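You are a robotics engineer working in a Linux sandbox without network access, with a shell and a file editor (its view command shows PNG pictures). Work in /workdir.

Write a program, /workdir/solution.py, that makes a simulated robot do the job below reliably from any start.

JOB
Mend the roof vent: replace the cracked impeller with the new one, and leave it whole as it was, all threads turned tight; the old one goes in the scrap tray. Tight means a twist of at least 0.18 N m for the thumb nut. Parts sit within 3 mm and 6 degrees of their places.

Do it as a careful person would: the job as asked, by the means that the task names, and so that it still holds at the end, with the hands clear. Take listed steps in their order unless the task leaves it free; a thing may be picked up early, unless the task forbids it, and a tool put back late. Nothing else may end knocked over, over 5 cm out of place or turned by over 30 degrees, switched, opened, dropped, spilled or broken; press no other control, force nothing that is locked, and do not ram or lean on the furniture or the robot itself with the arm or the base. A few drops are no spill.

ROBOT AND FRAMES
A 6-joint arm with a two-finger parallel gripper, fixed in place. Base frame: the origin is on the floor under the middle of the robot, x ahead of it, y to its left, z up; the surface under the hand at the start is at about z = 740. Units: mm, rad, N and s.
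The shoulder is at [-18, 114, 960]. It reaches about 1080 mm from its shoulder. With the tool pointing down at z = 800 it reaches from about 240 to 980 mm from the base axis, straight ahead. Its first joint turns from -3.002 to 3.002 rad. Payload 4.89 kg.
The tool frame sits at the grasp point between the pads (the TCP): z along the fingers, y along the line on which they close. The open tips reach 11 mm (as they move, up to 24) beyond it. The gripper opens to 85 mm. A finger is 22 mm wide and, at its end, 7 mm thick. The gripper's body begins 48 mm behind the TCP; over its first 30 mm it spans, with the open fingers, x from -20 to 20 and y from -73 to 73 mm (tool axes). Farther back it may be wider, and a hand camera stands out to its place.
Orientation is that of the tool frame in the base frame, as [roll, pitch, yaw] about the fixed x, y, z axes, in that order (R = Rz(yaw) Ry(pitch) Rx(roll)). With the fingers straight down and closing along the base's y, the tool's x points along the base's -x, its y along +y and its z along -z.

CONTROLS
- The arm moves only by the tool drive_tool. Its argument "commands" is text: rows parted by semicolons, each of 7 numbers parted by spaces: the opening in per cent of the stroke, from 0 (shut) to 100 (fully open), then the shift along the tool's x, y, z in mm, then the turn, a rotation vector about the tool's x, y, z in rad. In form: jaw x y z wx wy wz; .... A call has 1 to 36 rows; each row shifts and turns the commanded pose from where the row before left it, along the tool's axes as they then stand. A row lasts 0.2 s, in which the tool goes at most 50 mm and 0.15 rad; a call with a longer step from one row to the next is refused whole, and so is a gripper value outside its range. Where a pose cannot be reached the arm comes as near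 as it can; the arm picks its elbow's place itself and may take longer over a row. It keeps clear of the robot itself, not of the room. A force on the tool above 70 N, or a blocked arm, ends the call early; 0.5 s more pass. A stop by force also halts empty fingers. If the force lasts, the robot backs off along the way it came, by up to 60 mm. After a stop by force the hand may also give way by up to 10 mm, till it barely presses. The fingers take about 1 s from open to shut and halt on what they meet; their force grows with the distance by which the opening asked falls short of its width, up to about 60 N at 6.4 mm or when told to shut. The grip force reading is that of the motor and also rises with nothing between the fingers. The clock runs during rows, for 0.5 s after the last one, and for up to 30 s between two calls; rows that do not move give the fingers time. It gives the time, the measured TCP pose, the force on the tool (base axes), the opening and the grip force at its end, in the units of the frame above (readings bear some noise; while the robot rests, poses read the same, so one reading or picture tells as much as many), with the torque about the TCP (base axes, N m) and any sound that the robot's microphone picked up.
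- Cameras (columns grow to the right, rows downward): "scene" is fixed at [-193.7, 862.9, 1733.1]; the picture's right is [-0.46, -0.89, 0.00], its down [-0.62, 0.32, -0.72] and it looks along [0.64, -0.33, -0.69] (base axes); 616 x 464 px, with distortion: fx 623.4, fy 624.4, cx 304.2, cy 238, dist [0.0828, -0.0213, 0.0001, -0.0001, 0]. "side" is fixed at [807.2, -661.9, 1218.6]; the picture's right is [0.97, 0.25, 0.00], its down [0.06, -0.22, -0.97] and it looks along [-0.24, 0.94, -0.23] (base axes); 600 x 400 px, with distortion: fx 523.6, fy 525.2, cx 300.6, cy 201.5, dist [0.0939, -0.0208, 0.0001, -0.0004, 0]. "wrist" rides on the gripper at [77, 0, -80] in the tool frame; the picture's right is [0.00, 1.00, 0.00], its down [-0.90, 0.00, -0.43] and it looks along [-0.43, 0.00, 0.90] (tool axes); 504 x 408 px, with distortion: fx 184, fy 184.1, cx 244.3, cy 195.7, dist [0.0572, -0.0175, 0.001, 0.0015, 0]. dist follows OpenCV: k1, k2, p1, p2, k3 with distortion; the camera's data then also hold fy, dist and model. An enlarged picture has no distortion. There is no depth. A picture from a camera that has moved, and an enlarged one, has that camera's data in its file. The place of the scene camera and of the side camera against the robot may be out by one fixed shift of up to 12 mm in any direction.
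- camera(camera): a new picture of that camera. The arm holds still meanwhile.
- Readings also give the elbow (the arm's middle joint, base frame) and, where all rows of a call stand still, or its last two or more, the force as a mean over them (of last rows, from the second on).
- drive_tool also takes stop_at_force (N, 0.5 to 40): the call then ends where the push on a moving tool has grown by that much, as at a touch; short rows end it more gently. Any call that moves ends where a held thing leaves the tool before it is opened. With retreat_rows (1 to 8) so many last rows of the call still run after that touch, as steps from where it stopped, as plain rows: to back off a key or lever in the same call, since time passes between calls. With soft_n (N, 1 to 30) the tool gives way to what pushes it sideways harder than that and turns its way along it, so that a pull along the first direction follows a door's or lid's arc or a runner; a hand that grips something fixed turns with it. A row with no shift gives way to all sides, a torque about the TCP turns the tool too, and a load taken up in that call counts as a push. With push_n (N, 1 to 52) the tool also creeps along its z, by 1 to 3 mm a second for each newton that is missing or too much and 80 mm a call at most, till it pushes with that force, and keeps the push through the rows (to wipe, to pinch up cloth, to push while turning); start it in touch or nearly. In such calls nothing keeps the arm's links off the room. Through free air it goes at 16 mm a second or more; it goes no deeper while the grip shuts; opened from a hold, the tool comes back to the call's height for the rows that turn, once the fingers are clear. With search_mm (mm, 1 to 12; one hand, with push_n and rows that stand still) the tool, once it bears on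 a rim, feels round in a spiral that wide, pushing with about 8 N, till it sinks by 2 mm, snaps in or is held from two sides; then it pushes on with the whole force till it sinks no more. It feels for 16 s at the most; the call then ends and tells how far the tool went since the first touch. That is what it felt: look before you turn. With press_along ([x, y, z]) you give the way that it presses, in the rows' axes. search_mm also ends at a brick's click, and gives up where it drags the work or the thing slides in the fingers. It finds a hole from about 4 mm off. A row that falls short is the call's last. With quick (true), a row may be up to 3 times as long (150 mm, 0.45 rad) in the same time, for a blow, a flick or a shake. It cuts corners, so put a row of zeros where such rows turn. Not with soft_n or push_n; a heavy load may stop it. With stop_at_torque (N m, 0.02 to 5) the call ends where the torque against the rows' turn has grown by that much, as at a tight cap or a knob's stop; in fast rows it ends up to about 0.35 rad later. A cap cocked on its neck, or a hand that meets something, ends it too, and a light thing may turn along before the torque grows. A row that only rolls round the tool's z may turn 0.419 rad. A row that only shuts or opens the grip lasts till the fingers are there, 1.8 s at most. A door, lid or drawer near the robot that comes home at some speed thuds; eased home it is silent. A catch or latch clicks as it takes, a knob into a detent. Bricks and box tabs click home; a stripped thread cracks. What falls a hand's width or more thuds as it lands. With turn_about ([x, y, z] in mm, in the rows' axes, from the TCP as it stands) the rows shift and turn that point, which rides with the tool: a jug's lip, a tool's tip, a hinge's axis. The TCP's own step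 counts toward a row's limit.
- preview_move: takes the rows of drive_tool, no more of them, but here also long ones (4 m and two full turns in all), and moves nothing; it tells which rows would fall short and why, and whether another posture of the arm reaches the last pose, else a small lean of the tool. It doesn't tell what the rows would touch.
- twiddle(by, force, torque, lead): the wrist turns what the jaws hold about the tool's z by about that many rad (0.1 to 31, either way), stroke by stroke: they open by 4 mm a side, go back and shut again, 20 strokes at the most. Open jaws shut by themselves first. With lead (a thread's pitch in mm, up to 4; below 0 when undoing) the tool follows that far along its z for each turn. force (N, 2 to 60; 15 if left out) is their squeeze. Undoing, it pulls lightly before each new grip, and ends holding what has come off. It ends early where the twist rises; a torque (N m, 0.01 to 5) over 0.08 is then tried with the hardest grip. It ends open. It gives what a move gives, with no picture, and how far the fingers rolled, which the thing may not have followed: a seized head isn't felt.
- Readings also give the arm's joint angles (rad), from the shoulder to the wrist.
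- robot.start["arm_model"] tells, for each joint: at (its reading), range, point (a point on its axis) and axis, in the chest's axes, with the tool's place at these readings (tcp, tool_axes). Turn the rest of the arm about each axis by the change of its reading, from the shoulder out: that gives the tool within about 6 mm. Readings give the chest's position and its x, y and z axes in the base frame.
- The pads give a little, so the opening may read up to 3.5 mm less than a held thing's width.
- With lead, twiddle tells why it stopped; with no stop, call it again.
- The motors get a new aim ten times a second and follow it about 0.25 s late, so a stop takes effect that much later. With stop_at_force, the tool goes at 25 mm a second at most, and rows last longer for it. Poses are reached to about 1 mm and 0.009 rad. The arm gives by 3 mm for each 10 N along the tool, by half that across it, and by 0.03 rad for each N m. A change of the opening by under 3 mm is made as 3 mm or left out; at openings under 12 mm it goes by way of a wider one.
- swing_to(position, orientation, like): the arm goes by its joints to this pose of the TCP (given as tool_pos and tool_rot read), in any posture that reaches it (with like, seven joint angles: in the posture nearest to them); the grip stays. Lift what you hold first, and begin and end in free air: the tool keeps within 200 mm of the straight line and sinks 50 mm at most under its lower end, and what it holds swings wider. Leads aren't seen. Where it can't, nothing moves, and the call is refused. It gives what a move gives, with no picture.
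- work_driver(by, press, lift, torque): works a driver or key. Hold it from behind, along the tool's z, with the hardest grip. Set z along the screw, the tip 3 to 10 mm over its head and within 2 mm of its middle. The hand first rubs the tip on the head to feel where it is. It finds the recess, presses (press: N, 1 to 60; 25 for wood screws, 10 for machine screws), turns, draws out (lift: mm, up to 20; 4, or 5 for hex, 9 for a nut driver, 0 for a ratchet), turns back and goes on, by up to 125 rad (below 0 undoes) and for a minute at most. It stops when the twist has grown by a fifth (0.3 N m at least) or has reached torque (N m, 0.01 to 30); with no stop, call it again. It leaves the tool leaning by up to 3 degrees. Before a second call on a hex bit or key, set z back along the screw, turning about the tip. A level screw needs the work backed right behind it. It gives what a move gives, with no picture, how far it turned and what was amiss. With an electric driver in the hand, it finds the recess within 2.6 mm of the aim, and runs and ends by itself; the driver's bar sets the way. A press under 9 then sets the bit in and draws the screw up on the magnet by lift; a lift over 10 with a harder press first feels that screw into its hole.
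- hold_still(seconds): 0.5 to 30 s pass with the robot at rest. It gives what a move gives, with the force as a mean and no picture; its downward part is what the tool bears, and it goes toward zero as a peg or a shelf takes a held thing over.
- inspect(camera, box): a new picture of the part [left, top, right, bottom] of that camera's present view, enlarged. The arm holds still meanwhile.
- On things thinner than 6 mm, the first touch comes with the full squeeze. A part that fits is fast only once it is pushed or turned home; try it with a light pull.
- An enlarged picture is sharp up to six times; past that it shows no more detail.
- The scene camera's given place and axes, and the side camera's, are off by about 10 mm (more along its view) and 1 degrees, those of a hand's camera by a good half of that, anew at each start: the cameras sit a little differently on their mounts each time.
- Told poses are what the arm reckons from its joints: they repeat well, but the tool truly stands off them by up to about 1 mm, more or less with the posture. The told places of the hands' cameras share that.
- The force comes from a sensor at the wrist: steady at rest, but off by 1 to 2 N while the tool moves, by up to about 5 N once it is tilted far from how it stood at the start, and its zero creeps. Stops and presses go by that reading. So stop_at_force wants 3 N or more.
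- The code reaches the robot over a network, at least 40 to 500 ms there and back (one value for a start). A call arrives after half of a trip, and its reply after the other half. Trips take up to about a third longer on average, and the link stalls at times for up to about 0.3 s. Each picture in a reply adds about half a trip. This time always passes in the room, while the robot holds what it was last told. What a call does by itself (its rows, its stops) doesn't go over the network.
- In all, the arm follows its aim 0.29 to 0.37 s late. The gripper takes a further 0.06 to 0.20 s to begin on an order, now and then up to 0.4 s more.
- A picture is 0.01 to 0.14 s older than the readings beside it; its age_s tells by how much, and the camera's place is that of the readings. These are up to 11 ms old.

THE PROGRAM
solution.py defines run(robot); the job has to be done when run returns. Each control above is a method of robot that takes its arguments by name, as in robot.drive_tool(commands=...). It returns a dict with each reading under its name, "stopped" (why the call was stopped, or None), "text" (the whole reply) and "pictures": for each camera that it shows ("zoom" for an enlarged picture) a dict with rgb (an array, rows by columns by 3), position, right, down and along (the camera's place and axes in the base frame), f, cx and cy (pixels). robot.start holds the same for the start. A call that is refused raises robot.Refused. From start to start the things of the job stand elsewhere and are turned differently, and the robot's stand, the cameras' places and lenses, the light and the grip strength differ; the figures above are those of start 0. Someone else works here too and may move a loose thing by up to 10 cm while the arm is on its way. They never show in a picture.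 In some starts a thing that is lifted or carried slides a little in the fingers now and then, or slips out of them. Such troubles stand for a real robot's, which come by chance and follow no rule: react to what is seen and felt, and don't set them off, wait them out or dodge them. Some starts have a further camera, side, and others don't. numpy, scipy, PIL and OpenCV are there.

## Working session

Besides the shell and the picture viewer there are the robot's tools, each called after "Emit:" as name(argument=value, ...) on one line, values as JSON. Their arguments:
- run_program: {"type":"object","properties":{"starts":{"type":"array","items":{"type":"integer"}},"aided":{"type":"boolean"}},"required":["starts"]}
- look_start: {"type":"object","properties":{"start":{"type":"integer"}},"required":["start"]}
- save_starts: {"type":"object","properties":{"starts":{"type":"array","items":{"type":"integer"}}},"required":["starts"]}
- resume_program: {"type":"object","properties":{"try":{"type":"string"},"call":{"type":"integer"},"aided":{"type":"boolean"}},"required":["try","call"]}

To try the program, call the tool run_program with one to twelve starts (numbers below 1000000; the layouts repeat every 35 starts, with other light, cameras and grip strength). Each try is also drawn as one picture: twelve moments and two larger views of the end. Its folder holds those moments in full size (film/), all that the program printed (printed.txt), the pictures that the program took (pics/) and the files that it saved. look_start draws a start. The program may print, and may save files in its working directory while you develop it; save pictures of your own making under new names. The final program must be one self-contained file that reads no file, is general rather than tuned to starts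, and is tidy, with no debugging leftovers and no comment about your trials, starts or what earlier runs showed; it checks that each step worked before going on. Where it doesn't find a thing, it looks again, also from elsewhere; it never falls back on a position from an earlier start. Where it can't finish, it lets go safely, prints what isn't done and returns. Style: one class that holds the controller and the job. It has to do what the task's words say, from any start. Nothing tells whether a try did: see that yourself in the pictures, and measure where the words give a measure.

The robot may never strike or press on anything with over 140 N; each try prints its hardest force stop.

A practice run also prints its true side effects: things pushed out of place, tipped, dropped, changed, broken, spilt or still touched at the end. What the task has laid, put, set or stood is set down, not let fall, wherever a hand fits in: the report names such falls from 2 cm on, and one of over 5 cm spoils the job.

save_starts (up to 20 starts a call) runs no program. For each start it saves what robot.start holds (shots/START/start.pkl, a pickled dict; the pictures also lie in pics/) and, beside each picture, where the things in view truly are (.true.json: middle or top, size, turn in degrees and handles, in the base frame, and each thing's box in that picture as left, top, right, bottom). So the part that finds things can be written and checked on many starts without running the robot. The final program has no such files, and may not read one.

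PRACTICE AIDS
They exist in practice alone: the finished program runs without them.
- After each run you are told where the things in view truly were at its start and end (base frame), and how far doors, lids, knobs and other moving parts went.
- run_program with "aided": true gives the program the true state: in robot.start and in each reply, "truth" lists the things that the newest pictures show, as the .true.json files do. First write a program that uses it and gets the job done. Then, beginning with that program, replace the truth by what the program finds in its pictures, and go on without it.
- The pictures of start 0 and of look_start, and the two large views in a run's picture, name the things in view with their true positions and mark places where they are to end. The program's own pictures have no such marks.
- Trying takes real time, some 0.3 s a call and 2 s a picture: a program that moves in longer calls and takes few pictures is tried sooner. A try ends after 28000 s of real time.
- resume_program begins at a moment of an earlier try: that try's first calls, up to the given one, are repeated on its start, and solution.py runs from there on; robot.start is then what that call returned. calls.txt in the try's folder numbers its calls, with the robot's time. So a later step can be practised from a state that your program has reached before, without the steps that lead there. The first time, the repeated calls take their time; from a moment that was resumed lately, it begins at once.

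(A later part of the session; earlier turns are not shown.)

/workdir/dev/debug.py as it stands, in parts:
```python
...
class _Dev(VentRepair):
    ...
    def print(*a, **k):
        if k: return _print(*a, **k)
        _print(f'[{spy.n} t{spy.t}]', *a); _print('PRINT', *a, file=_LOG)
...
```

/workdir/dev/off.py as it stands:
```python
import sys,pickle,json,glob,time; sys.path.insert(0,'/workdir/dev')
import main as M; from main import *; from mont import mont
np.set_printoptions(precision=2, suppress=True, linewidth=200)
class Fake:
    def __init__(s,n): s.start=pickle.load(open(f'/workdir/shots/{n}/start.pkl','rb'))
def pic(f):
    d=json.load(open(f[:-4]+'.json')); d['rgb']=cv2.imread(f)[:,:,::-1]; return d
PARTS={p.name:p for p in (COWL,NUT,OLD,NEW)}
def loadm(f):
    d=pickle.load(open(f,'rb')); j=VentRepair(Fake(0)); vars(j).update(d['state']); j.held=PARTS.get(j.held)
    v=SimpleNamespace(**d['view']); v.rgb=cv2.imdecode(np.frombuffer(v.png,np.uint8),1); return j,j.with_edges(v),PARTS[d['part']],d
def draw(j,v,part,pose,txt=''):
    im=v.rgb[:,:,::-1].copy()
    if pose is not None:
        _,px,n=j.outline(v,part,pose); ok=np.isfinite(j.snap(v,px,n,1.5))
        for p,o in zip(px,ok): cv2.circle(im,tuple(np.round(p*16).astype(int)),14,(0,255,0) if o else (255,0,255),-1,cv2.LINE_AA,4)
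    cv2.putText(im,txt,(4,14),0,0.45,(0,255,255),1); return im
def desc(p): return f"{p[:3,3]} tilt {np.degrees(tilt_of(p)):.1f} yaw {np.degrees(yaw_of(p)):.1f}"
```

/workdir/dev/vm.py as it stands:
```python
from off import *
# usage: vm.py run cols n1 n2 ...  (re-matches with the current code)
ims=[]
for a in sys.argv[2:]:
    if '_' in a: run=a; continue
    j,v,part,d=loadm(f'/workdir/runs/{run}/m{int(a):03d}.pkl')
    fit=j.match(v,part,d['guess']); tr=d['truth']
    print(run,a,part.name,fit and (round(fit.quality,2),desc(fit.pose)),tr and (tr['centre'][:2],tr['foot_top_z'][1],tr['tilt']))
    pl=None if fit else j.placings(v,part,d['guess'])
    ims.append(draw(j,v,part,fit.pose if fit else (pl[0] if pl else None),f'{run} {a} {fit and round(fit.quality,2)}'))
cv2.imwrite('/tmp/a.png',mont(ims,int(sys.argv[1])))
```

```bash
cd /workdir; grep -B8 -A3 'Setback' runs/015_start1/log.txt | cut -c1-250; echo; grep -B10 -A14 'Setback' runs/015_start2/log.txt | cut -c1-250; echo;  sed -n '/BRING thumb nut screw/,$p' runs/015_start3/log.txt | cut -c1-220 | head -105 | awk 'NR<42 || NR>78'
```

```text
393 t813.7 let_go/rise/move [492.5, 611.5, 884.4] [-3.14, 0.0, -2.354] F [-0.5, 0.2, -0.6] Tz -0.02 w 45.1
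394 t814.7 bring/find/jaws [492.5, 611.5, 884.4] [-3.14, 0.0, -2.354] F [-0.9, 0.1, -0.5] Tz -0.02 w 45.1
395 t817.9 examine/travel/move [342.6, 439.2, 874.2] [-3.138, -0.001, -2.395] F [-0.3, -0.3, -0.2] Tz -0.03 w 45.1
396 t819.2 travel/move/rest [342.5, 439.3, 874.2] [-3.138, -0.001, -2.395] F [-0.1, 0.1, -0.6] Tz -0.02 w 45.1
397 t820.8 examine/travel/move [342.6, 439.3, 874.2] [-3.138, -0.001, -2.395] F [0.0, -0.1, -0.8] Tz -0.02 w 45.1
398 t822.2 travel/move/rest [342.5, 439.3, 874.2] [-3.138, -0.001, -2.395] F [-0.2, 0.0, -0.5] Tz -0.02 w 45.1
399 t823.7 examine/travel/move [342.6, 439.3, 874.2] [-3.138, -0.001, -2.395] F [0.1, 0.0, -0.2] Tz -0.02 w 45.1
400 t825.1 travel/move/rest [342.6, 439.3, 874.2] [-3.138, -0.001, -2.395] F [-0.3, 0.1, -0.6] Tz -0.02 w 45.1
PRINT Setback: the arm did not get to its goal
401 t826.6 let_go/rise/move [342.6, 439.3, 874.2] [-3.138, -0.001, -2.395] F [-0.4, -0.1, -0.6] Tz -0.02 w 45.1
402 t827.6 bring/find/jaws [342.6, 439.3, 874.2] [-3.138, -0.001, -2.395] F [-0.3, 0.0, -0.2] Tz -0.02 w 45.1
403 t829.2 examine/travel/move [341.1, 440.3, 872.7] [3.138, 0.004, -2.395] F [-0.4, 0.0, 0.1] Tz -0.02 w 45.1

  TRAY True [831.36 474.83 739.9 ] tilt 0.0 yaw 45.8 [831.0, 470.0, 744.0]
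25 t51.0 bring/find/jaws [594.8, 508.4, 1020.2] [-3.142, -0.003, -2.566] F [0.3, -0.5, -0.7] Tz -0.01 w 46.0
26 t53.7 examine/travel/move [703.3, 610.8, 922.4] [3.142, 0.0, -2.533] F [0.1, -0.4, -0.6] Tz 0.0 w 46.0
  MATCH#9 27 cowl wrist held=False guess [703.36 610.83 872.9 ] -> q 0.96 n 177 [703.32 610.8  872.9 ] tilt 0.1 yaw 0.0 cpu 0.2 TRUE [704.0, 612.0] 873.0 tilt 0 yaw -45.0
28 t55.6 take/grasp/move [703.5, 610.6, 904.0] [3.142, 0.0, -2.533] F [-1.1, -1.4, -0.3] Tz 0.01 w 46.0
29 t58.5 take/grasp/feel [703.9, 610.6, 876.2] [3.142, 0.0, -2.533] F [-0.5, -1.5, -0.4] Tz 0.0 w 46.0
30 t60.1 grasp/close_on/jaws [703.4, 611.4, 876.5] [3.14, 0.0, -2.531] F [-1.6, 0.8, 0.1] Tz 0.02 w 29.6
31 t61.4 take/pull_off/rest [703.4, 611.4, 876.5] [3.14, 0.0, -2.531] F [-1.7, 1.1, 0.0] Tz 0.02 w 29.6
32 t64.3 take/pull_off/nudge [703.5, 611.4, 876.5] [3.14, -0.002, -2.531] F [1.8, 3.7, -27.2] Tz 0.01 w 29.6
33 t67.2 take/pull_off/nudge [703.5, 611.4, 876.5] [3.14, -0.002, -2.533] F [0.4, 3.4, -0.2] Tz 0.02 w 29.6
PRINT Setback: the cowl does not come off
34 t68.6 let_go/resists/rest [703.5, 611.4, 876.5] [3.14, -0.002, -2.533] F [0.6, 3.1, -0.4] Tz 0.03 w 29.6
35 t69.9 let_go/resists/nudge [703.5, 611.4, 876.5] [3.14, -0.002, -2.533] F [0.6, 3.3, -2.2] Tz 0.02 w 29.6
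36 t71.2 let_go/resists/nudge [703.5, 611.4, 876.5] [3.14, -0.002, -2.533] F [0.8, 3.3, -5.4] Tz 0.01 w 29.6
37 t72.7 let_go/resists/nudge [703.5, 611.4, 876.5] [3.14, -0.002, -2.533] F [0.4, 3.0, -0.4] Tz 0.0 w 29.6
38 t74.5 let_go/release/jaws [703.4, 611.5, 876.6] [3.14, -0.002, -2.533] F [-0.3, -1.0, -0.4] Tz 0.01 w 44.4
39 t76.2 let_go/rise/move [703.7, 610.5, 910.6] [3.14, -0.002, -2.533] F [-0.6, -0.7, -0.9] Tz 0.0 w 44.4
40 t77.2 bring/find/jaws [703.7, 610.6, 910.6] [3.14, -0.002, -2.533] F [-0.4, -0.6, -0.9] Tz 0.0 w 44.4
41 t78.7 examine/travel/move [703.4, 610.5, 921.9] [3.14, -0.002, -2.533] F [0.0, -0.3, -1.1] Tz -0.02 w 44.4
  MATCH#10 42 cowl wrist held=False guess [703.41 610.8  872.9 ] -> q 0.96 n 178 [703.27 610.83 872.84] tilt 0.1 yaw -0.1 cpu 0.2 TRUE [704.0, 612.0] 873.0 tilt 0 yaw -45.0
43 t80.6 take/grasp/move [703.7, 610.8, 903.9] [3.14, -0.002, -2.533] F [-0.3, -0.2, 0.0] Tz 0.0 w 44.4
44 t83.5 take/grasp/feel [703.6, 610.7, 876.3] [3.14, -0.002, -2.533] F [0.0, -0.3, -0.5] Tz 0.01 w 44.4
45 t85.1 grasp/close_on/jaws [703.3, 611.2, 876.6] [3.138, -0.002, -2.531] F [-1.6, 1.9, 0.0] Tz 0.04 w 29.6
46 t86.4 take/pull_off/rest [703.3, 611.2, 876.6] [3.138, -0.002, -2.531] F [-1.6, 2.0, 0.0] Tz 0.04 w 29.6
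47 t89.3 take/pull_off/nudge [703.8, 610.3, 892.4] [3.14, -0.002, -2.533] F [-0.1, -0.7, -1.3] Tz 0.01 w 29.6 heard: pop

==== BRING thumb nut screw_on call 172
173 t351.4 let_go/rise/move [562.6, 683.8, 865.7] [-3.14, 0.0, -2.363] F [0.3, -0.3, -0.3] Tz -0.01 w 45.3
174 t352.5 bring/find/jaws [562.6, 683.8, 865.7] [-3.14, 0.0, -2.363] F [0.3, -0.3, 0.0] Tz -0.02 w 45.3
175 t356.1 examine/travel/move [374.4, 630.9, 810.8] [3.142, 0.0, -1.92] F [0.3, -0.6, 0.8] Tz 0.01 w 45.3
  MATCH#22 176 thumb nut wrist held=False guess [374.47 630.69 753.  ] -> q 0.94 n 139 [374.29 631.05 752.65] tilt 0.4 yaw 162.6 cpu 0.2 TRUE [374.0, 631.0] 753.0 tilt 0 yaw -33.0
177 t358.5 take/grasp/move [374.3, 630.8, 785.3] [3.142, 0.0, -1.92] F [-0.6, -0.1, 0.9] Tz 0.02 w 45.3
178 t361.0 take/grasp/feel [374.4, 631.2, 766.0] [3.142, 0.0, -1.92] F [0.2, -0.2, 0.8] Tz 0.01 w 45.3
179 t362.7 grasp/close_on/jaws [374.4, 631.2, 766.0] [3.142, 0.0, -1.92] F [0.3, 0.1, 0.9] Tz 0.01 w 27.1
180 t365.0 take/rise/move [374.1, 630.8, 866.5] [3.142, 0.0, -1.92] F [-0.1, 0.1, -0.8] Tz -0.01 w 27.1
181 t368.6 lower_onto_vent/travel/move [562.2, 682.8, 867.6] [-3.142, 0.005, -0.866] F [-0.5, -0.1, -0.2] Tz 0.0 w 27.1
  MATCH#23 182 thumb nut wrist held=True guess [562.35 682.52 854.59] -> q 0.84 n 131 [562.8  683.12 854.1 ] tilt 0.3 yaw -137.0 cpu 0.2 TRUE [563.0, 682.0] 855.0 tilt 0 yaw 27.0
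  GRIP thumb nut pos [ 0.21 -0.67 13.5 ] change [-0.16 -0.74  0.49] rot [ 0.06 -0.04  0.  ]
183 t370.8 start_thread/lower_onto_vent/move [561.6, 683.2, 855.3] [3.136, 0.0, -0.866] F [-0.1, 0.1, -0.2] Tz 0.01 w 27.1
184 t373.2 start_thread/lower_onto_vent/feel [561.5, 683.2, 847.7] [3.136, 0.0, -0.866] F [0.1, 0.0, 0.8] Tz 0.02 w 27.1 stopped in row 8: the force on the tool changed by as much as was asked; th
185 t374.7 start_thread/bear_down/rest [561.5, 683.2, 847.7] [3.136, 0.0, -0.866] F [0.3, -0.2, 0.9] Tz 0.04 w 27.1
186 t376.2 start_thread/bear_down/nudge [561.5, 683.2, 847.7] [3.136, 0.0, -0.866] F [0.0, -0.2, 0.8] Tz 0.04 w 27.1
187 t377.8 start_thread/bear_down/nudge [561.5, 683.2, 847.7] [3.136, 0.0, -0.866] F [0.1, -0.3, 3.1] Tz 0.04 w 27.1
188 t379.3 start_thread/bear_down/nudge [561.5, 683.2, 847.7] [3.136, 0.0, -0.866] F [-0.3, -0.6, 5.1] Tz 0.05 w 27.1
189 t381.9 screw_on/start_thread/spin [562.0, 682.7, 845.6] [3.14, -0.002, 0.323] F [0.0, 0.3, 1.0] Tz -0.41 w 27.6
190 t390.1 screw_on/start_thread/spin [561.9, 682.3, 844.8] [-3.138, 0.005, 1.635] F [-3.5, -4.0, -0.4] Tz 0.03 w 27.1
191 t391.8 screw_on/start_thread/spin [561.8, 682.3, 844.8] [-3.14, 0.005, 1.217] F [-3.1, -2.8, -1.1] Tz 0.03 w 27.1
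192 t393.5 screw_on/start_thread/nudge [561.8, 682.3, 844.8] [-3.14, 0.003, 1.215] F [-2.4, -2.5, -4.6] Tz 0.01 w 27.1
193 t395.0 start_thread/resists/rest [561.8, 682.3, 844.8] [-3.14, 0.003, 1.215] F [-2.2, -2.5, -4.7] Tz 0.0 w 27.1
194 t396.5 start_thread/resists/nudge [561.8, 682.3, 844.8] [-3.138, 0.005, 1.215] F [-1.9, -2.0, -8.6] Tz -0.02 w 27.1
195 t398.0 start_thread/resists/nudge [561.8, 682.3, 844.8] [-3.138, 0.005, 1.215] F [-1.7, -2.1, -10.9] Tz -0.02 w 27.1
196 t399.7 start_thread/resists/nudge [561.8, 682.3, 844.8] [-3.138, 0.003, 1.215] F [-2.7, -2.8, -5.7] Tz -0.02 w 27.1
197 t401.6 regrip_nut/release/jaws [561.9, 682.3, 844.8] [-3.138, 0.003, 1.213] F [-0.3, 0.4, -0.1] Tz 0.0 w 38.4
198 t403.3 screw_on/regrip_nut/move [562.5, 683.4, 844.8] [-3.138, 0.005, 1.222] F [0.0, -0.4, 0.4] Tz 0.01 w 38.4
199 t407.0 screw_on/regrip_nut/spin [562.5, 683.4, 844.7] [-3.142, -0.002, 0.337] F [-0.1, -0.3, 1.3] Tz 0.02 w 38.4
200 t408.5 regrip_nut/close_on/jaws [562.8, 682.9, 845.0] [3.14, -0.002, 0.335] F [0.7, -2.5, 1.0] Tz 0.01 w 28.1
201 t412.2 bring/screw_on/spin [561.4, 683.6, 843.8] [-3.136, 0.001, 2.024] F [-1.5, -0.7, 0.5] Tz 0.02 w 28.1
202 t413.7 regrip_nut/release/jaws [562.5, 683.4, 844.0] [-3.136, 0.0, 2.023] F [-0.1, 0.1, 0.5] Tz -0.01 w 38.0
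203 t415.4 screw_on/regrip_nut/move [562.6, 683.2, 842.8] [-3.136, 0.0, 2.023] F [0.5, 0.1, 0.7] Tz -0.01 w 38.0
204 t418.7 screw_on/regrip_nut/spin [562.5, 683.4, 843.9] [-3.14, 0.003, 0.335] F [-0.3, -0.2, 0.5] Tz 0.0 w 38.0
205 t420.1 regrip_nut/close_on/jaws [562.7, 683.0, 843.8] [-3.141, 0.003, 0.335] F [0.6, -2.3, 0.6] Tz -0.02 w 27.6
206 t425.1 bring/screw_on/spin [561.6, 683.0, 842.6] [-3.138, 0.0, 2.027] F [-2.9, -5.0, 1.9] Tz 0.03 w 27.1
207 t426.8 regrip_nut/release/jaws [561.6, 683.0, 842.6] [-3.138, 0.0, 2.025] F [0.1, -0.6, -0.3] Tz 0.01 w 38.4
208 t428.5 screw_on/regrip_nut/move [562.6, 683.8, 841.8] [-3.138, 0.0, 2.025] F [-0.2, -0.3, 0.0] Tz 0.01 w 38.4
209 t431.8 screw_on/regrip_nut/spin [562.8, 683.1, 841.3] [-3.141, 0.001, 0.341] F [0.4, -0.1, 0.5] Tz 0.01 w 38.4
210 t433.3 regrip_nut/close_on/jaws [563.0, 682.8, 841.5] [3.14, 0.001, 0.339] F [1.0, -1.8, 0.4] Tz 0.01 w 27.6
211 t441.8 bring/screw_on/spin [561.1, 682.8, 840.9] [-3.138, -0.002, 3.099] F [-2.2, -3.9, 0.5] Tz 0.02 w 27.1
  MATCH#24 249 thumb nut wrist held=False guess [562.25 682.99 827.  ] -> q 0.59 n 95 [565.64 686.66 817.75] tilt 10.9 yaw -7.1 cpu 0.3 TRUE [562.0, 683.0] 827.0 tilt 0 yaw 30.0
250 t562.9 examine/travel/move [562.6, 686.9, 875.3] [3.138, 0.187, 3.028] F [0.8, -0.1, 0.5] Tz 0.01 w 42.3
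  MATCH#25 251 thumb nut wrist held=False guess [565.64 686.66 817.75] -> None cpu 0.3 TRUE [562.0, 683.0] 827.0 tilt 0 yaw 30.0
252 t567.1 lookouts/travel/move [508.9, 610.3, 980.4] [-3.14, 0.0, -2.382] F [0.5, 0.0, 0.2] Tz 0.01 w 42.3
  MATCH#26 254 thumb nut wrist held=False guess [600.25 724.99 753.  ] -> None cpu 0.3 TRUE [562.0, 683.0] 827.0 tilt 0 yaw 30.0
  MATCH#27 255 thumb nut wrist held=False guess [792.25 344.99 753.  ] -> None cpu 0.3 TRUE [562.0, 683.0] 827.0 tilt 0 yaw 30.0
  MATCH#28 256 thumb nut wrist held=False guess [696.25 428.99 753.  ] -> None cpu 0.3 TRUE [562.0, 683.0] 827.0 tilt 0 yaw 30.0
  MATCH#29 257 thumb nut wrist held=False guess [700.25 424.99 753.  ] -> None cpu 0.3 TRUE [562.0, 683.0] 827.0 tilt 0 yaw 30.0
  MATCH#30 258 thumb nut wrist held=False guess [904.25 376.99 753.  ] -> None cpu 0.3 TRUE [562.0, 683.0] 827.0 tilt 0 yaw 30.0
259 t573.7 lookouts/travel/move [456.7, 759.4, 940.2] [-3.138, 0.0, -2.211] F [0.9, -0.4, 0.1] Tz 0.01 w 42.3
  MATCH#31 261 thumb nut wrist held=False guess [624.25 676.99 753.  ] -> None cpu 0.3 TRUE [562.0, 683.0] 827.0 tilt 0 yaw 30.0
  MATCH#32 262 thumb nut wrist held=False guess [924.25 660.99 753.  ] -> None cpu 0.2 TRUE [562.0, 683.0] 827.0 tilt 0 yaw 30.0
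  MATCH#33 263 thumb nut wrist held=False guess [ 312.25 1056.99  753.  ] -> None cpu 0.3 TRUE [562.0, 683.0] 827.0 tilt 0 yaw 30.0
264 t579.5 lookouts/travel/move [667.3, 605.7, 940.5] [-3.138, 0.002, -2.508] F [0.2, 0.0, 0.7] Tz 0.01 w 42.3
  MATCH#34 266 thumb nut wrist held=False guess [548.25 732.99 753.  ] -> None cpu 0.3 TRUE [562.0, 683.0] 827.0 tilt 0 yaw 30.0
  MATCH#35 267 thumb nut wrist held=False guess [548.25 728.99 753.  ] -> None cpu 0.3 TRUE [562.0, 683.0] 827.0 tilt 0 yaw 30.0
  MATCH#36 268 thumb nut wrist held=False guess [544.25 732.99 753.  ] -> None cpu 0.3 TRUE [562.0, 683.0] 827.0 tilt 0 yaw 30.0
  MATCH#37 269 thumb nut wrist held=False guess [796.25 336.99 753.  ] -> None cpu 0.3 TRUE [562.0, 683.0] 827.0 tilt 0 yaw 30.0
  MATCH#38 270 thumb nut wrist held=False guess [908.25 340.99 753.  ] -> None cpu 0.3 TRUE [562.0, 683.0] 827.0 tilt 0 yaw 30.0
271 t590.1 lookouts/travel/move [556.4, 674.4, 940.5] [-3.14, 0.0, 0.337] F [0.8, -0.1, 0.7] Tz 0.02 w 42.3
  MATCH#39 273 thumb nut wrist held=False guess [488.25 232.99 753.  ] -> None cpu 0.3 TRUE [562.0, 683.0] 827.0 tilt 0 yaw 30.0
  MATCH#40 274 thumb nut wrist held=False guess [532.25 676.99 753.  ] -> None cpu 0.3 TRUE [562.0, 683.0] 827.0 tilt 0 yaw 30.0
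  MATCH#41 275 thumb nut wrist held=False guess [700.25 424.99 753.  ] -> None cpu 0.3 TRUE [562.0, 683.0] 827.0 tilt 0 yaw 30.0
  MATCH#42 276 thumb nut wrist held=False guess [700.25 420.99 753.  ] -> None cpu 0.3 TRUE [562.0, 683.0] 827.0 tilt 0 yaw 30.0
  MATCH#43 277 thumb nut wrist held=False guess [704.25 424.99 753.  ] -> None cpu 0.3 TRUE [562.0, 683.0] 827.0 tilt 0 yaw 30.0
278 t599.9 lookouts/travel/move [310.9, 594.2, 980.5] [3.142, 0.003, -2.18] F [0.7, -0.2, -0.3] Tz 0.0 w 42.3
  MATCH#44 280 thumb nut wrist held=False guess [696.25 424.99 753.  ] -> None cpu 0.3 TRUE [562.0, 683.0] 827.0 tilt 0 yaw 30.0
```

```bash
cd /workdir; sed -n '/BRING thumb nut screw/,$p' runs/015_start3/log.txt | cut -c1-250 | sed -n '42,80p'; cd dev; python3 vm.py 2 015_start3 24 25 
```

```text
212 t444.9 bring/screw_on/spin [561.4, 683.2, 840.6] [-3.136, 0.001, 2.021] F [-2.9, -0.9, 0.3] Tz 0.03 w 27.1
213 t446.1 regrip_nut/release/jaws [562.5, 683.4, 841.8] [3.14, 0.005, 2.021] F [0.0, 0.4, 0.0] Tz 0.0 w 38.4
214 t447.9 screw_on/regrip_nut/move [562.5, 683.4, 841.8] [3.14, 0.005, 2.021] F [0.0, 0.5, 0.1] Tz -0.01 w 38.4
215 t451.2 screw_on/regrip_nut/spin [562.4, 683.2, 841.4] [3.141, 0.0, 0.335] F [-0.1, 0.4, 0.2] Tz 0.0 w 38.4
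216 t452.9 regrip_nut/close_on/jaws [562.6, 683.0, 841.6] [3.141, 0.0, 0.333] F [0.0, -0.9, 0.2] Tz 0.0 w 27.6
217 t465.8 bring/screw_on/spin [560.8, 682.7, 840.9] [-3.138, -0.002, 3.089] F [-2.2, -3.4, 0.2] Tz 0.02 w 27.6
218 t468.9 bring/screw_on/spin [561.4, 683.4, 840.8] [-3.139, 0.002, 2.016] F [-2.1, 0.0, 1.1] Tz 0.03 w 27.6
219 t470.2 regrip_nut/release/jaws [562.4, 683.3, 841.6] [-3.138, 0.002, 2.016] F [0.2, -0.3, 1.2] Tz 0.0 w 38.0
220 t472.0 screw_on/regrip_nut/move [562.4, 683.3, 841.5] [-3.138, 0.002, 2.016] F [0.2, -0.3, 1.3] Tz 0.0 w 38.0
221 t475.3 screw_on/regrip_nut/spin [562.5, 683.3, 841.5] [3.142, 0.003, 0.332] F [-0.5, -0.4, 0.2] Tz 0.01 w 38.0
222 t476.8 regrip_nut/close_on/jaws [562.7, 682.9, 841.6] [3.14, 0.002, 0.332] F [0.3, -1.9, 0.9] Tz 0.0 w 28.1
223 t487.7 bring/screw_on/spin [561.1, 682.7, 841.0] [-3.14, -0.004, 3.091] F [-3.3, -4.7, 0.7] Tz 0.02 w 28.1
224 t490.8 bring/screw_on/spin [561.5, 683.4, 840.9] [-3.14, -0.002, 2.016] F [-3.9, 0.0, 0.0] Tz 0.02 w 28.1
225 t492.1 regrip_nut/release/jaws [562.6, 683.5, 841.9] [-3.14, -0.002, 2.016] F [-0.5, -0.1, 0.1] Tz 0.0 w 38.0
226 t493.8 screw_on/regrip_nut/move [562.5, 683.4, 841.9] [-3.14, -0.002, 2.016] F [-0.4, -0.3, 0.3] Tz 0.0 w 38.0
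227 t495.3 regrip_nut/move/rest [562.6, 683.4, 841.8] [-3.14, -0.002, 2.016] F [-0.4, -0.1, 0.3] Tz 0.0 w 38.0
228 t497.0 screw_on/regrip_nut/move [561.3, 683.3, 839.1] [3.137, 0.004, 2.016] F [0.0, 0.2, 0.7] Tz 0.01 w 38.0
229 t500.3 screw_on/regrip_nut/spin [561.5, 683.2, 839.3] [3.142, 0.0, 0.333] F [0.4, 0.6, 0.6] Tz 0.01 w 38.0
230 t501.8 regrip_nut/close_on/jaws [561.7, 682.8, 839.4] [3.14, 0.0, 0.333] F [1.0, -1.5, 0.9] Tz 0.01 w 27.6
231 t511.5 bring/screw_on/spin [561.8, 682.8, 838.7] [-3.141, 0.0, 3.094] F [-0.1, 0.1, 0.2] Tz 0.03 w 27.6
232 t515.5 bring/screw_on/spin [561.8, 682.9, 838.5] [-3.142, 0.0, 2.023] F [-0.1, -0.2, -1.8] Tz 0.0 w 27.6
233 t517.9 regrip_nut/release/jaws [562.0, 683.0, 839.0] [-3.142, 0.0, 2.023] F [0.0, -0.7, 0.7] Tz 0.03 w 37.5
234 t519.6 screw_on/regrip_nut/move [562.1, 682.9, 840.1] [-3.142, 0.0, 2.023] F [0.3, -0.7, 0.3] Tz 0.02 w 37.5
235 t523.0 screw_on/regrip_nut/spin [562.1, 682.9, 840.2] [-3.14, 0.002, 0.331] F [0.1, -0.6, -0.1] Tz 0.02 w 38.0
236 t524.5 regrip_nut/close_on/jaws [562.2, 682.8, 840.2] [-3.14, 0.002, 0.33] F [0.1, -1.2, 0.0] Tz 0.02 w 27.1
237 t532.6 bring/screw_on/spin [561.6, 682.9, 839.6] [-3.138, 0.0, 3.093] F [-3.3, -0.4, 0.1] Tz 0.02 w 27.1
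238 t536.7 bring/screw_on/spin [561.8, 683.0, 839.4] [-3.14, -0.001, 2.018] F [0.1, -0.6, -2.3] Tz 0.03 w 27.1
239 t539.0 regrip_nut/release/jaws [562.0, 682.8, 840.3] [3.136, 0.003, 2.018] F [0.5, -0.2, 0.1] Tz 0.02 w 38.4
240 t540.7 screw_on/regrip_nut/move [561.8, 682.7, 841.2] [3.136, 0.003, 2.018] F [0.5, 0.1, -0.1] Tz 0.01 w 38.4
241 t544.0 screw_on/regrip_nut/spin [561.7, 682.6, 841.0] [3.142, -0.002, 0.33] F [0.1, 0.0, -0.3] Tz 0.01 w 38.4
242 t545.5 regrip_nut/close_on/jaws [561.9, 682.4, 841.1] [3.142, -0.002, 0.33] F [0.5, -0.1, 0.1] Tz 0.02 w 27.6
243 t546.8 bring/screw_on/spin [561.9, 682.4, 841.1] [3.142, -0.002, 0.234] F [-0.1, -0.2, 0.1] Tz -0.12 w 27.1 stopped in row 3: the torque grew by the amount asked; the commanded pose i
244 t547.9 screw_on/tighten/spin [561.9, 682.4, 841.1] [-3.141, -0.002, 0.204] F [0.1, -0.2, -0.5] Tz 0.46 w 27.1
245 t549.5 screw_on/release/jaws [561.9, 682.4, 841.0] [-3.141, -0.002, 0.19] F [-0.2, 0.0, -0.4] Tz 0.0 w 42.3
246 t551.2 let_go/rise/move [562.0, 682.8, 866.3] [-3.141, -0.002, 0.19] F [0.3, -0.1, -0.4] Tz 0.01 w 42.3
247 t552.3 bring/find/jaws [562.1, 682.8, 866.3] [-3.141, -0.002, 0.19] F [0.2, -0.3, -0.5] Tz 0.0 w 42.3
248 t558.6 examine/travel/move [562.5, 682.5, 884.4] [3.141, 0.004, -2.36] F [0.5, -0.1, 0.1] Tz -0.01 w 42.3
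  MATCH#24 249 thumb nut wrist held=False guess [562.25 682.99 827.  ] -> q 0.59 n 95 [565.64 686.66 817.75] tilt 10.9 yaw -7.1 cpu 0.3 TRUE [562.0, 683.0] 827.0 tilt 0 yaw 30.0
250 t562.9 examine/travel/move [562.6, 686.9, 875.3] [3.138, 0.187, 3.028] F [0.8, -0.1, 0.5] Tz 0.01 w 42.3
015_start3 24 thumb nut (np.float64(0.59), '[565.64 686.66 817.75] tilt 10.9 yaw -7.1') ([562.0, 683.0], 827.0, 0)
015_start3 25 thumb nut None ([562.0, 683.0], 827.0, 0)
```

View /tmp/a.png

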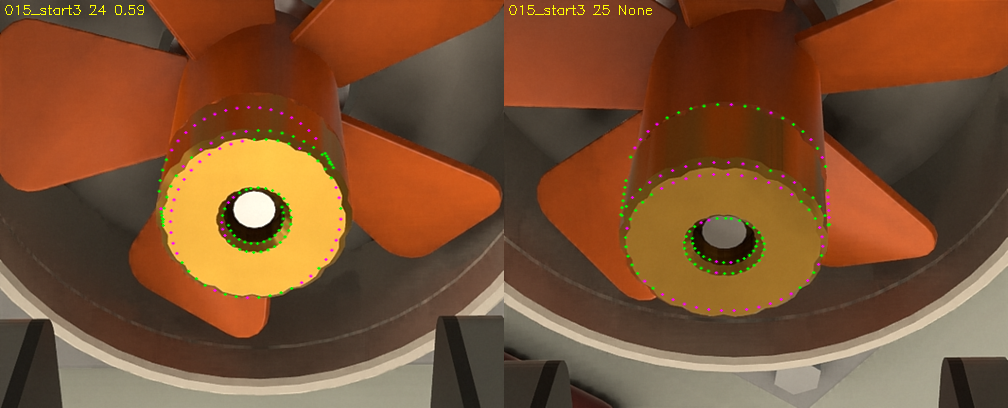

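```bash
cd /workdir; cat > solution.py <<'EOF'
import numpy as np
def run(robot):
    def go(rows,j=50):
        r=robot.drive_tool(commands='; '.join(f'{j} '+' '.join(map(str,x)) for x in rows)); return r
    Z=(0,)*6
    r=go([(0,0,25,0,0,0)]*4+[Z]*2); p0=np.array(r['tool_pos'])
    for name,ax,sg in (('z',2,-1),('x',0,-1),('y',1,1)):
        for step,n,still in ((0.5,8,2),(2.3,3,2),(1.0,4,0)):
            out=[]; base=np.array(go([Z]*2)['tool_pos'])
            for s in [step]*n+[-step]*n:
                row=[0]*6; row[ax]=s
                r=go([row]+[Z]*still); out.append(round(float(sg*(r['tool_pos'][ax]-base[ax])),1))
            print(name,step,out, np.round(np.array(r['tool_pos'])-p0,1))
    print(r['text'])
EOF
```

```text
(no output)
```

Emit:
run_program(starts=[1,0], aided=true)

```text
start 1: the program ran to its end; ended at 125 s after 100 calls; force stops 0; side effects: none; picture: runs/016_start1/film.png
truly, at the start (base frame, mm): new impeller middle [357.0, 739.0, 759.0], turned -54.0 degrees; vent cowl middle [491.0, 612.0, 831.0], turned -45.0 degrees; cracked impeller middle [492.0, 611.0, 795.0], turned -45.0 degrees; scrap top [619.0, 470.0, 744.0], turned -45.0 degrees
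truly, at the end (base frame, mm): new impeller middle [357.0, 739.0, 759.0], turned -54.0 degrees; vent cowl middle [491.0, 612.0, 831.0], turned -45.0 degrees; cracked impeller middle [492.0, 611.0, 795.0], turned -45.0 degrees; scrap top [619.0, 470.0, 744.0], turned -45.0 degrees
z 0.5 [-0.0, 0.9, 0.9, 1.9, 1.9, 3.2, 3.1, 4.0, 3.9, 2.9, 2.9, 1.8, 1.8, 0.8, 0.8, -0.1] [-0.3  0.3  0.1]
z 2.3 [1.7, 4.8, 7.0, 4.7, 1.9, 0.1] [-0.3  0.3 -0.1]
z 1.0 [1.2, 2.0, 3.0, 3.9, 3.1, 2.1, 0.9, -0.2] [-0.4  0.6  0.1]
x 0.5 [-0.0, 1.0, 1.0, 1.9, 1.9, 2.9, 2.9, 3.8, 3.8, 3.1, 3.1, 1.9, 1.9, 0.9, 0.9, -0.0] [-0.4  0.6  0.1]
x 2.3 [2.0, 4.2, 6.3, 4.4, 2.4, -0.2] [-0.2  0.3  0.1]
x 1.0 [0.9, 1.9, 3.1, 4.0, 3.1, 1.9, 0.9, -0.2] [0.  0.5 0.2]
y 0.5 [0.0, 1.3, 1.3, 2.2, 2.2, 3.0, 3.0, 4.0, 4.0, 3.2, 3.2, 2.0, 2.0, 1.1, 1.1, 0.0] [-0.3  0.5  0.5]
y 2.3 [2.1, 4.8, 7.0, 4.7, 2.9, 0.3] [-0.4  0.8  0.5]
y 1.0 [1.0, 1.9, 2.9, 4.1, 2.9, 2.0, 1.2, 0.2] [-0.5  1.   0.5]
t: 125.1
tool_pos: [215.6, 533.9, 963.9]
tool_rot: [-3.142, 0.0, -3.142]
wrist_force: [-0.8, 0.5, -0.6]
torque: [-0.07, -0.1, -0.01]
width: 42.8
grip_force: 0.0
joint angles: [1.044, 0.204, 0.0, 1.815, 2.021, 1.571, 1.044]
elbow: [97.1, 78.0, 1376.0]
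joints allow a turn about the tool's z of: [1.92, -4.014]
chest position: [0.1, -0.2, 960.1]
chest axes: [[1.0, 0.0, 0.0], [0.0, 1.0, 0.0], [0.0, 0.0, 1.0]]

start 0: the program ran to its end; ended at 155 s after 100 calls; force stops 0; side effects: none; picture: runs/016_start0/film.png
truly, at the start (base frame, mm): new impeller middle [462.0, 475.0, 759.0], turned -95.0 degrees; vent cowl middle [598.0, 576.0, 831.0], turned -45.0 degrees; cracked impeller middle [598.0, 575.0, 795.0], turned -45.0 degrees; scrap top [725.0, 435.0, 744.0], turned -45.0 degrees; scrap tray middle [725.0, 435.0, 755.0], turned -45.0 degrees
truly, at the end (base frame, mm): new impeller middle [462.0, 475.0, 759.0], turned -95.0 degrees; vent cowl middle [598.0, 576.0, 831.0], turned -45.0 degrees; cracked impeller middle [598.0, 575.0, 795.0], turned -45.0 degrees; scrap top [725.0, 435.0, 744.0], turned -45.0 degrees; scrap tray middle [725.0, 435.0, 755.0], turned -45.0 degrees; lock collar middle [792.0, 283.0, 748.0], turned -45.0 degrees
z 0.5 [-0.0, 1.2, 1.1, 2.1, 2.1, 3.1, 3.1, 4.0, 4.0, 2.9, 2.9, 1.9, 1.9, 0.8, 0.9, -0.0] [-0.1  0.3  0.1]
z 2.3 [1.9, 4.3, 6.4, 4.5, 2.5, 0.6] [-0.2  0.4 -0.6]
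z 1.0 [-0.0, 0.9, 1.8, 2.9, 2.9, 1.2, 0.2, -0.5] [-0.4 -0.5 -0.1]
x 0.5 [-0.0, 0.8, 0.8, 1.7, 2.1, 2.1, 3.1, 3.3, 3.3, 3.1, 2.1, 2.1, 1.1, 0.6, 0.1, 0.1] [-0.5 -0.2  0.1]
x 2.3 [2.1, 4.3, 6.6, 4.1, 2.1, -0.1] [-0.4 -0.2 -0.1]
x 1.0 [0.8, 2.0, 2.6, 3.9, 2.6, 1.6, 0.8, -0.5] [ 0.1 -0.2  0. ]
y 0.5 [0.0, 1.1, 1.1, 2.2, 2.5, 3.3, 3.2, 4.3, 3.7, 3.7, 2.9, 2.5, 1.4, 1.4, 0.5, 0.3] [0.4 0.1 0. ]
y 2.3 [2.0, 4.3, 6.8, 4.3, 2.3, 0.1] [0.2 0.2 0.1]
y 1.0 [1.2, 1.6, 2.5, 2.9, 3.0, 2.1, 0.8, -0.3] [-0.8  0.   0.3]
t: 155.1
tool_pos: [456.7, 434.7, 994.6]
tool_rot: [3.14, 0.0, 3.142]
wrist_force: [-0.5, 0.4, 0.1]
torque: [-0.06, -0.08, 0.0]
width: 42.8
grip_force: 0.0
joint angles: [0.6, 0.25, 0.0, 1.674, 1.925, 1.571, 0.6]
elbow: [143.1, 65.0, 1372.1]
joints allow a turn about the tool's z of: [2.443, -3.665]
chest position: [-0.1, 0.1, 959.9]
chest axes: [[1.0, 0.0, 0.0], [0.0, 1.0, 0.0], [0.0, 0.0, 1.0]]
```

```bash
cd /workdir; grep -n '^18[0-2]' runs/015_start4/calls.txt | cut -c1-300; cat > solution.py <<'EOF'
import numpy as np
def run(robot):
    def go(rows,j=50,**k):
        return robot.drive_tool(commands='; '.join(f'{j} '+' '.join(map(str,x)) for x in rows),**k)
    Z=(0,)*6
    for i in range(6):
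        r=go([(0,0,-d,0,0,0) for d in (14.8,22.7,25.2,22.7,14.8)]+[Z]*2,0)
        print(i,r['tool_pos'],r['width'],r['grip_force'],r['stopped'])
        if r['stopped']: break
        go([(0,0,d,0,0,0) for d in (25,25,25,15,10)]+[Z]*2,0)
        go([Z],52); r=go([Z],0); print('  ',r['tool_pos'],r['width'],r['grip_force'])
EOF
```

```text
180:180 333.0 s drive_tool
181:181 334.6 s drive_tool
182:182 336.1 s drive_tool
```

Emit:
resume_program(try="015_start4", call=180, aided=true)

```text
start 4: the program ran to its end; ended at 335 s after 1 calls; force stops 0; side effects: none; picture: runs/017_start4/film.png
truly, at the start (base frame, mm): new impeller middle [558.0, 758.0, 759.0], turned 161.0 degrees; vent cowl middle [704.0, 612.0, 831.0], turned -45.0 degrees; cracked impeller middle [705.0, 611.0, 795.0], turned -45.0 degrees; scrap top [831.0, 470.0, 744.0], turned -45.0 degrees
truly, at the end (base frame, mm): new impeller middle [702.0, 612.0, 795.0], turned 169.0 degrees; thumb nut middle [519.0, 648.0, 747.0], turned -30.0 degrees; vent cowl middle [556.0, 432.0, 782.0], turned -51.0 degrees; cracked impeller middle [832.0, 466.0, 763.0], turned -55.0 degrees; scrap top [831.0, 470.0, 744.0], turned -45.0 degrees; scrap tray middle [831.0, 470.0, 755.0], turned -45.0 degrees; leaflet middle [873.0, 864.0, 873.0], turned -41.0 degrees
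0 [519.4, 646.4, 865.6] 0.0 30.3 stopped in row 6: the held thing left the tool; the commanded pose is now the measured one
```

```bash
cd /workdir; cat > solution.py <<'EOF'
import numpy as np
def run(robot):
    def go(rows,j=50,**k):
        return robot.drive_tool(commands='; '.join(f'{j} '+' '.join(map(str,x)) for x in rows),**k)
    Z=(0,)*6
    print(robot.start['width'],robot.start['grip_force'])
    for i in range(14):
        r=go([(0,0,-2.5,0,0,0)]*3,0)
        nut=[t for t in robot.camera(camera='wrist')['truth'] if 'nut' in t['name']]
        print(i,r['tool_pos'],r['width'],r['grip_force'],r['stopped'],[(t['centre'],t['tilt']) for t in nut])
        if r['width']<5: break
EOF
```

```text
(no output)
```

Emit:
resume_program(try="015_start4", call=180, aided=true)

```text
start 4: the program ran to its end; ended at 353 s after 28 calls; force stops 0; side effects: rv nut is still touched; picture: runs/018_start4/film.png
truly, at the start (base frame, mm): new impeller middle [558.0, 758.0, 759.0], turned 161.0 degrees; vent cowl middle [704.0, 612.0, 831.0], turned -45.0 degrees; cracked impeller middle [705.0, 611.0, 795.0], turned -45.0 degrees; scrap top [831.0, 470.0, 744.0], turned -45.0 degrees
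truly, at the end (base frame, mm): new impeller middle [702.0, 612.0, 795.0], turned 169.0 degrees; thumb nut middle [519.0, 648.0, 851.0], turned -31.0 degrees; vent cowl middle [556.0, 432.0, 782.0], turned -51.0 degrees; cracked impeller middle [832.0, 466.0, 763.0], turned -55.0 degrees; scrap top [831.0, 470.0, 744.0], turned -45.0 degrees; scrap tray middle [831.0, 470.0, 755.0], turned -45.0 degrees; leaflet middle [873.0, 864.0, 873.0], turned -41.0 degrees
26.9 48.3
0 [518.5, 646.9, 773.0] 26.9 48.1 None [([519.0, 648.0, 753.0], 0)]
1 [518.6, 647.2, 781.0] 26.9 47.4 None [([519.0, 648.0, 761.0], 0)]
2 [518.4, 647.0, 788.2] 26.9 48.1 None [([519.0, 648.0, 769.0], 0)]
3 [519.1, 647.0, 795.8] 26.9 47.5 None [([519.0, 648.0, 776.0], 0)]
4 [519.1, 647.1, 803.5] 26.9 47.5 None [([519.0, 648.0, 784.0], 0)]
5 [518.9, 647.0, 810.7] 26.9 48.0 None [([519.0, 648.0, 791.0], 0)]
6 [519.0, 647.0, 818.2] 26.9 48.3 None [([519.0, 648.0, 798.0], 0)]
7 [519.0, 646.9, 825.6] 26.9 47.8 None [([519.0, 648.0, 806.0], 0)]
8 [518.9, 647.2, 833.4] 26.9 47.8 None [([519.0, 648.0, 814.0], 0)]
9 [518.7, 646.9, 840.7] 26.9 47.9 None [([519.0, 648.0, 821.0], 0)]
10 [518.7, 647.0, 847.8] 26.9 47.3 None [([519.0, 648.0, 828.0], 0)]
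11 [518.9, 647.1, 855.9] 26.9 48.2 None [([519.0, 648.0, 836.0], 0)]
12 [519.0, 647.3, 863.5] 26.9 48.0 None [([519.0, 648.0, 844.0], 0)]
13 [518.6, 647.0, 870.8] 26.9 48.0 None [([519.0, 648.0, 851.0], 0)]
```

```bash
cd /workdir; cat > solution.py <<'EOF'
import numpy as np
def run(robot):
    def go(rows,j=50,**k):
        return robot.drive_tool(commands='; '.join(f'{j} '+' '.join(map(str,x)) for x in rows),**k)
    Z=(0,)*6
    z0=robot.start['tool_pos'][2]
    for prof in [(2,4,6,8,10,10,10,10,10,10,10,10)]*2+[(3,6,10,15,20,20,15,11)]*2+[(14.8,22.7,25.2,22.7,14.8)]*4+[(30,35,35)]*2:
        r=go([(0,0,-d,0,0,0) for d in prof]+[Z]*2,0)
        nut=[t for t in robot.camera(camera='wrist')['truth'] if 'nut' in t['name']]
        print(prof[0],r['tool_pos'],r['width'],r['grip_force'],r['stopped'],[(t['centre'],t['tilt']) for t in nut])
        j=52 if r['stopped'] else 0
        d=r['tool_pos'][2]-z0
        go([(0,0,d*s,0,0,0) for s in (.2,.2,.2,.15,.1,.1,.05)]+[Z]*2,j)
        go([Z],52); r=go([Z],0); print('  ',r['tool_pos'],r['width'],r['grip_force'])
        if r['width']<20: break
EOF
```

```text
(no output)
```

Emit:
resume_program(try="015_start4", call=180, aided=true)

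```text
start 4: the program ran to its end; ended at 410 s after 50 calls; force stops 0; side effects: rv nut is still touched; picture: runs/019_start4/film.png
truly, at the start (base frame, mm): new impeller middle [558.0, 758.0, 759.0], turned 161.0 degrees; vent cowl middle [704.0, 612.0, 831.0], turned -45.0 degrees; cracked impeller middle [705.0, 611.0, 795.0], turned -45.0 degrees; scrap top [831.0, 470.0, 744.0], turned -45.0 degrees
truly, at the end (base frame, mm): new impeller middle [702.0, 612.0, 795.0], turned 169.0 degrees; thumb nut middle [519.0, 648.0, 747.0], turned -30.0 degrees; vent cowl middle [556.0, 432.0, 782.0], turned -51.0 degrees; cracked impeller middle [832.0, 466.0, 763.0], turned -55.0 degrees; scrap top [831.0, 470.0, 744.0], turned -45.0 degrees; scrap tray middle [831.0, 470.0, 755.0], turned -45.0 degrees; leaflet middle [873.0, 864.0, 873.0], turned -41.0 degrees
2 [518.7, 646.7, 799.9] 0.0 34.6 stopped in row 6: the held thing left the tool; the commanded pose is now the measured one [([519.0, 648.0, 747.0], 0)]
   [518.8, 646.9, 766.6] 26.9 48.0
2 [518.5, 646.8, 866.7] 26.9 47.2 None [([519.0, 648.0, 847.0], 0)]
   [518.8, 647.2, 765.5] 26.9 47.7
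3 [518.5, 646.9, 865.5] 26.9 47.7 None [([519.0, 648.0, 846.0], 0)]
   [518.6, 647.1, 766.1] 26.9 48.2
3 [518.8, 646.9, 865.9] 26.9 47.7 None [([519.0, 648.0, 847.0], 0)]
   [518.8, 647.3, 766.9] 26.9 48.1
14.8 [518.7, 646.7, 866.8] 26.9 47.5 None [([519.0, 648.0, 846.0], 0)]
   [518.9, 646.9, 765.8] 26.9 48.3
14.8 [518.5, 646.8, 866.2] 26.9 47.6 None [([519.0, 648.0, 847.0], 0)]
   [518.8, 646.9, 765.9] 26.9 48.3
14.8 [518.3, 646.7, 867.1] 26.9 47.6 None [([519.0, 648.0, 848.0], 0)]
   [518.4, 647.1, 766.0] 26.9 48.0
14.8 [519.3, 646.3, 865.7] 26.9 47.8 None [([520.0, 648.0, 846.0], 0)]
   [518.5, 646.8, 766.0] 26.9 47.7
30 [518.5, 646.9, 866.7] 26.9 47.7 None [([519.0, 648.0, 847.0], 0)]
   [518.7, 646.9, 766.0] 26.9 47.6
30 [518.6, 646.4, 865.9] 26.9 47.4 None [([519.0, 648.0, 846.0], 0)]
   [518.6, 646.9, 766.3] 26.9 47.8
```

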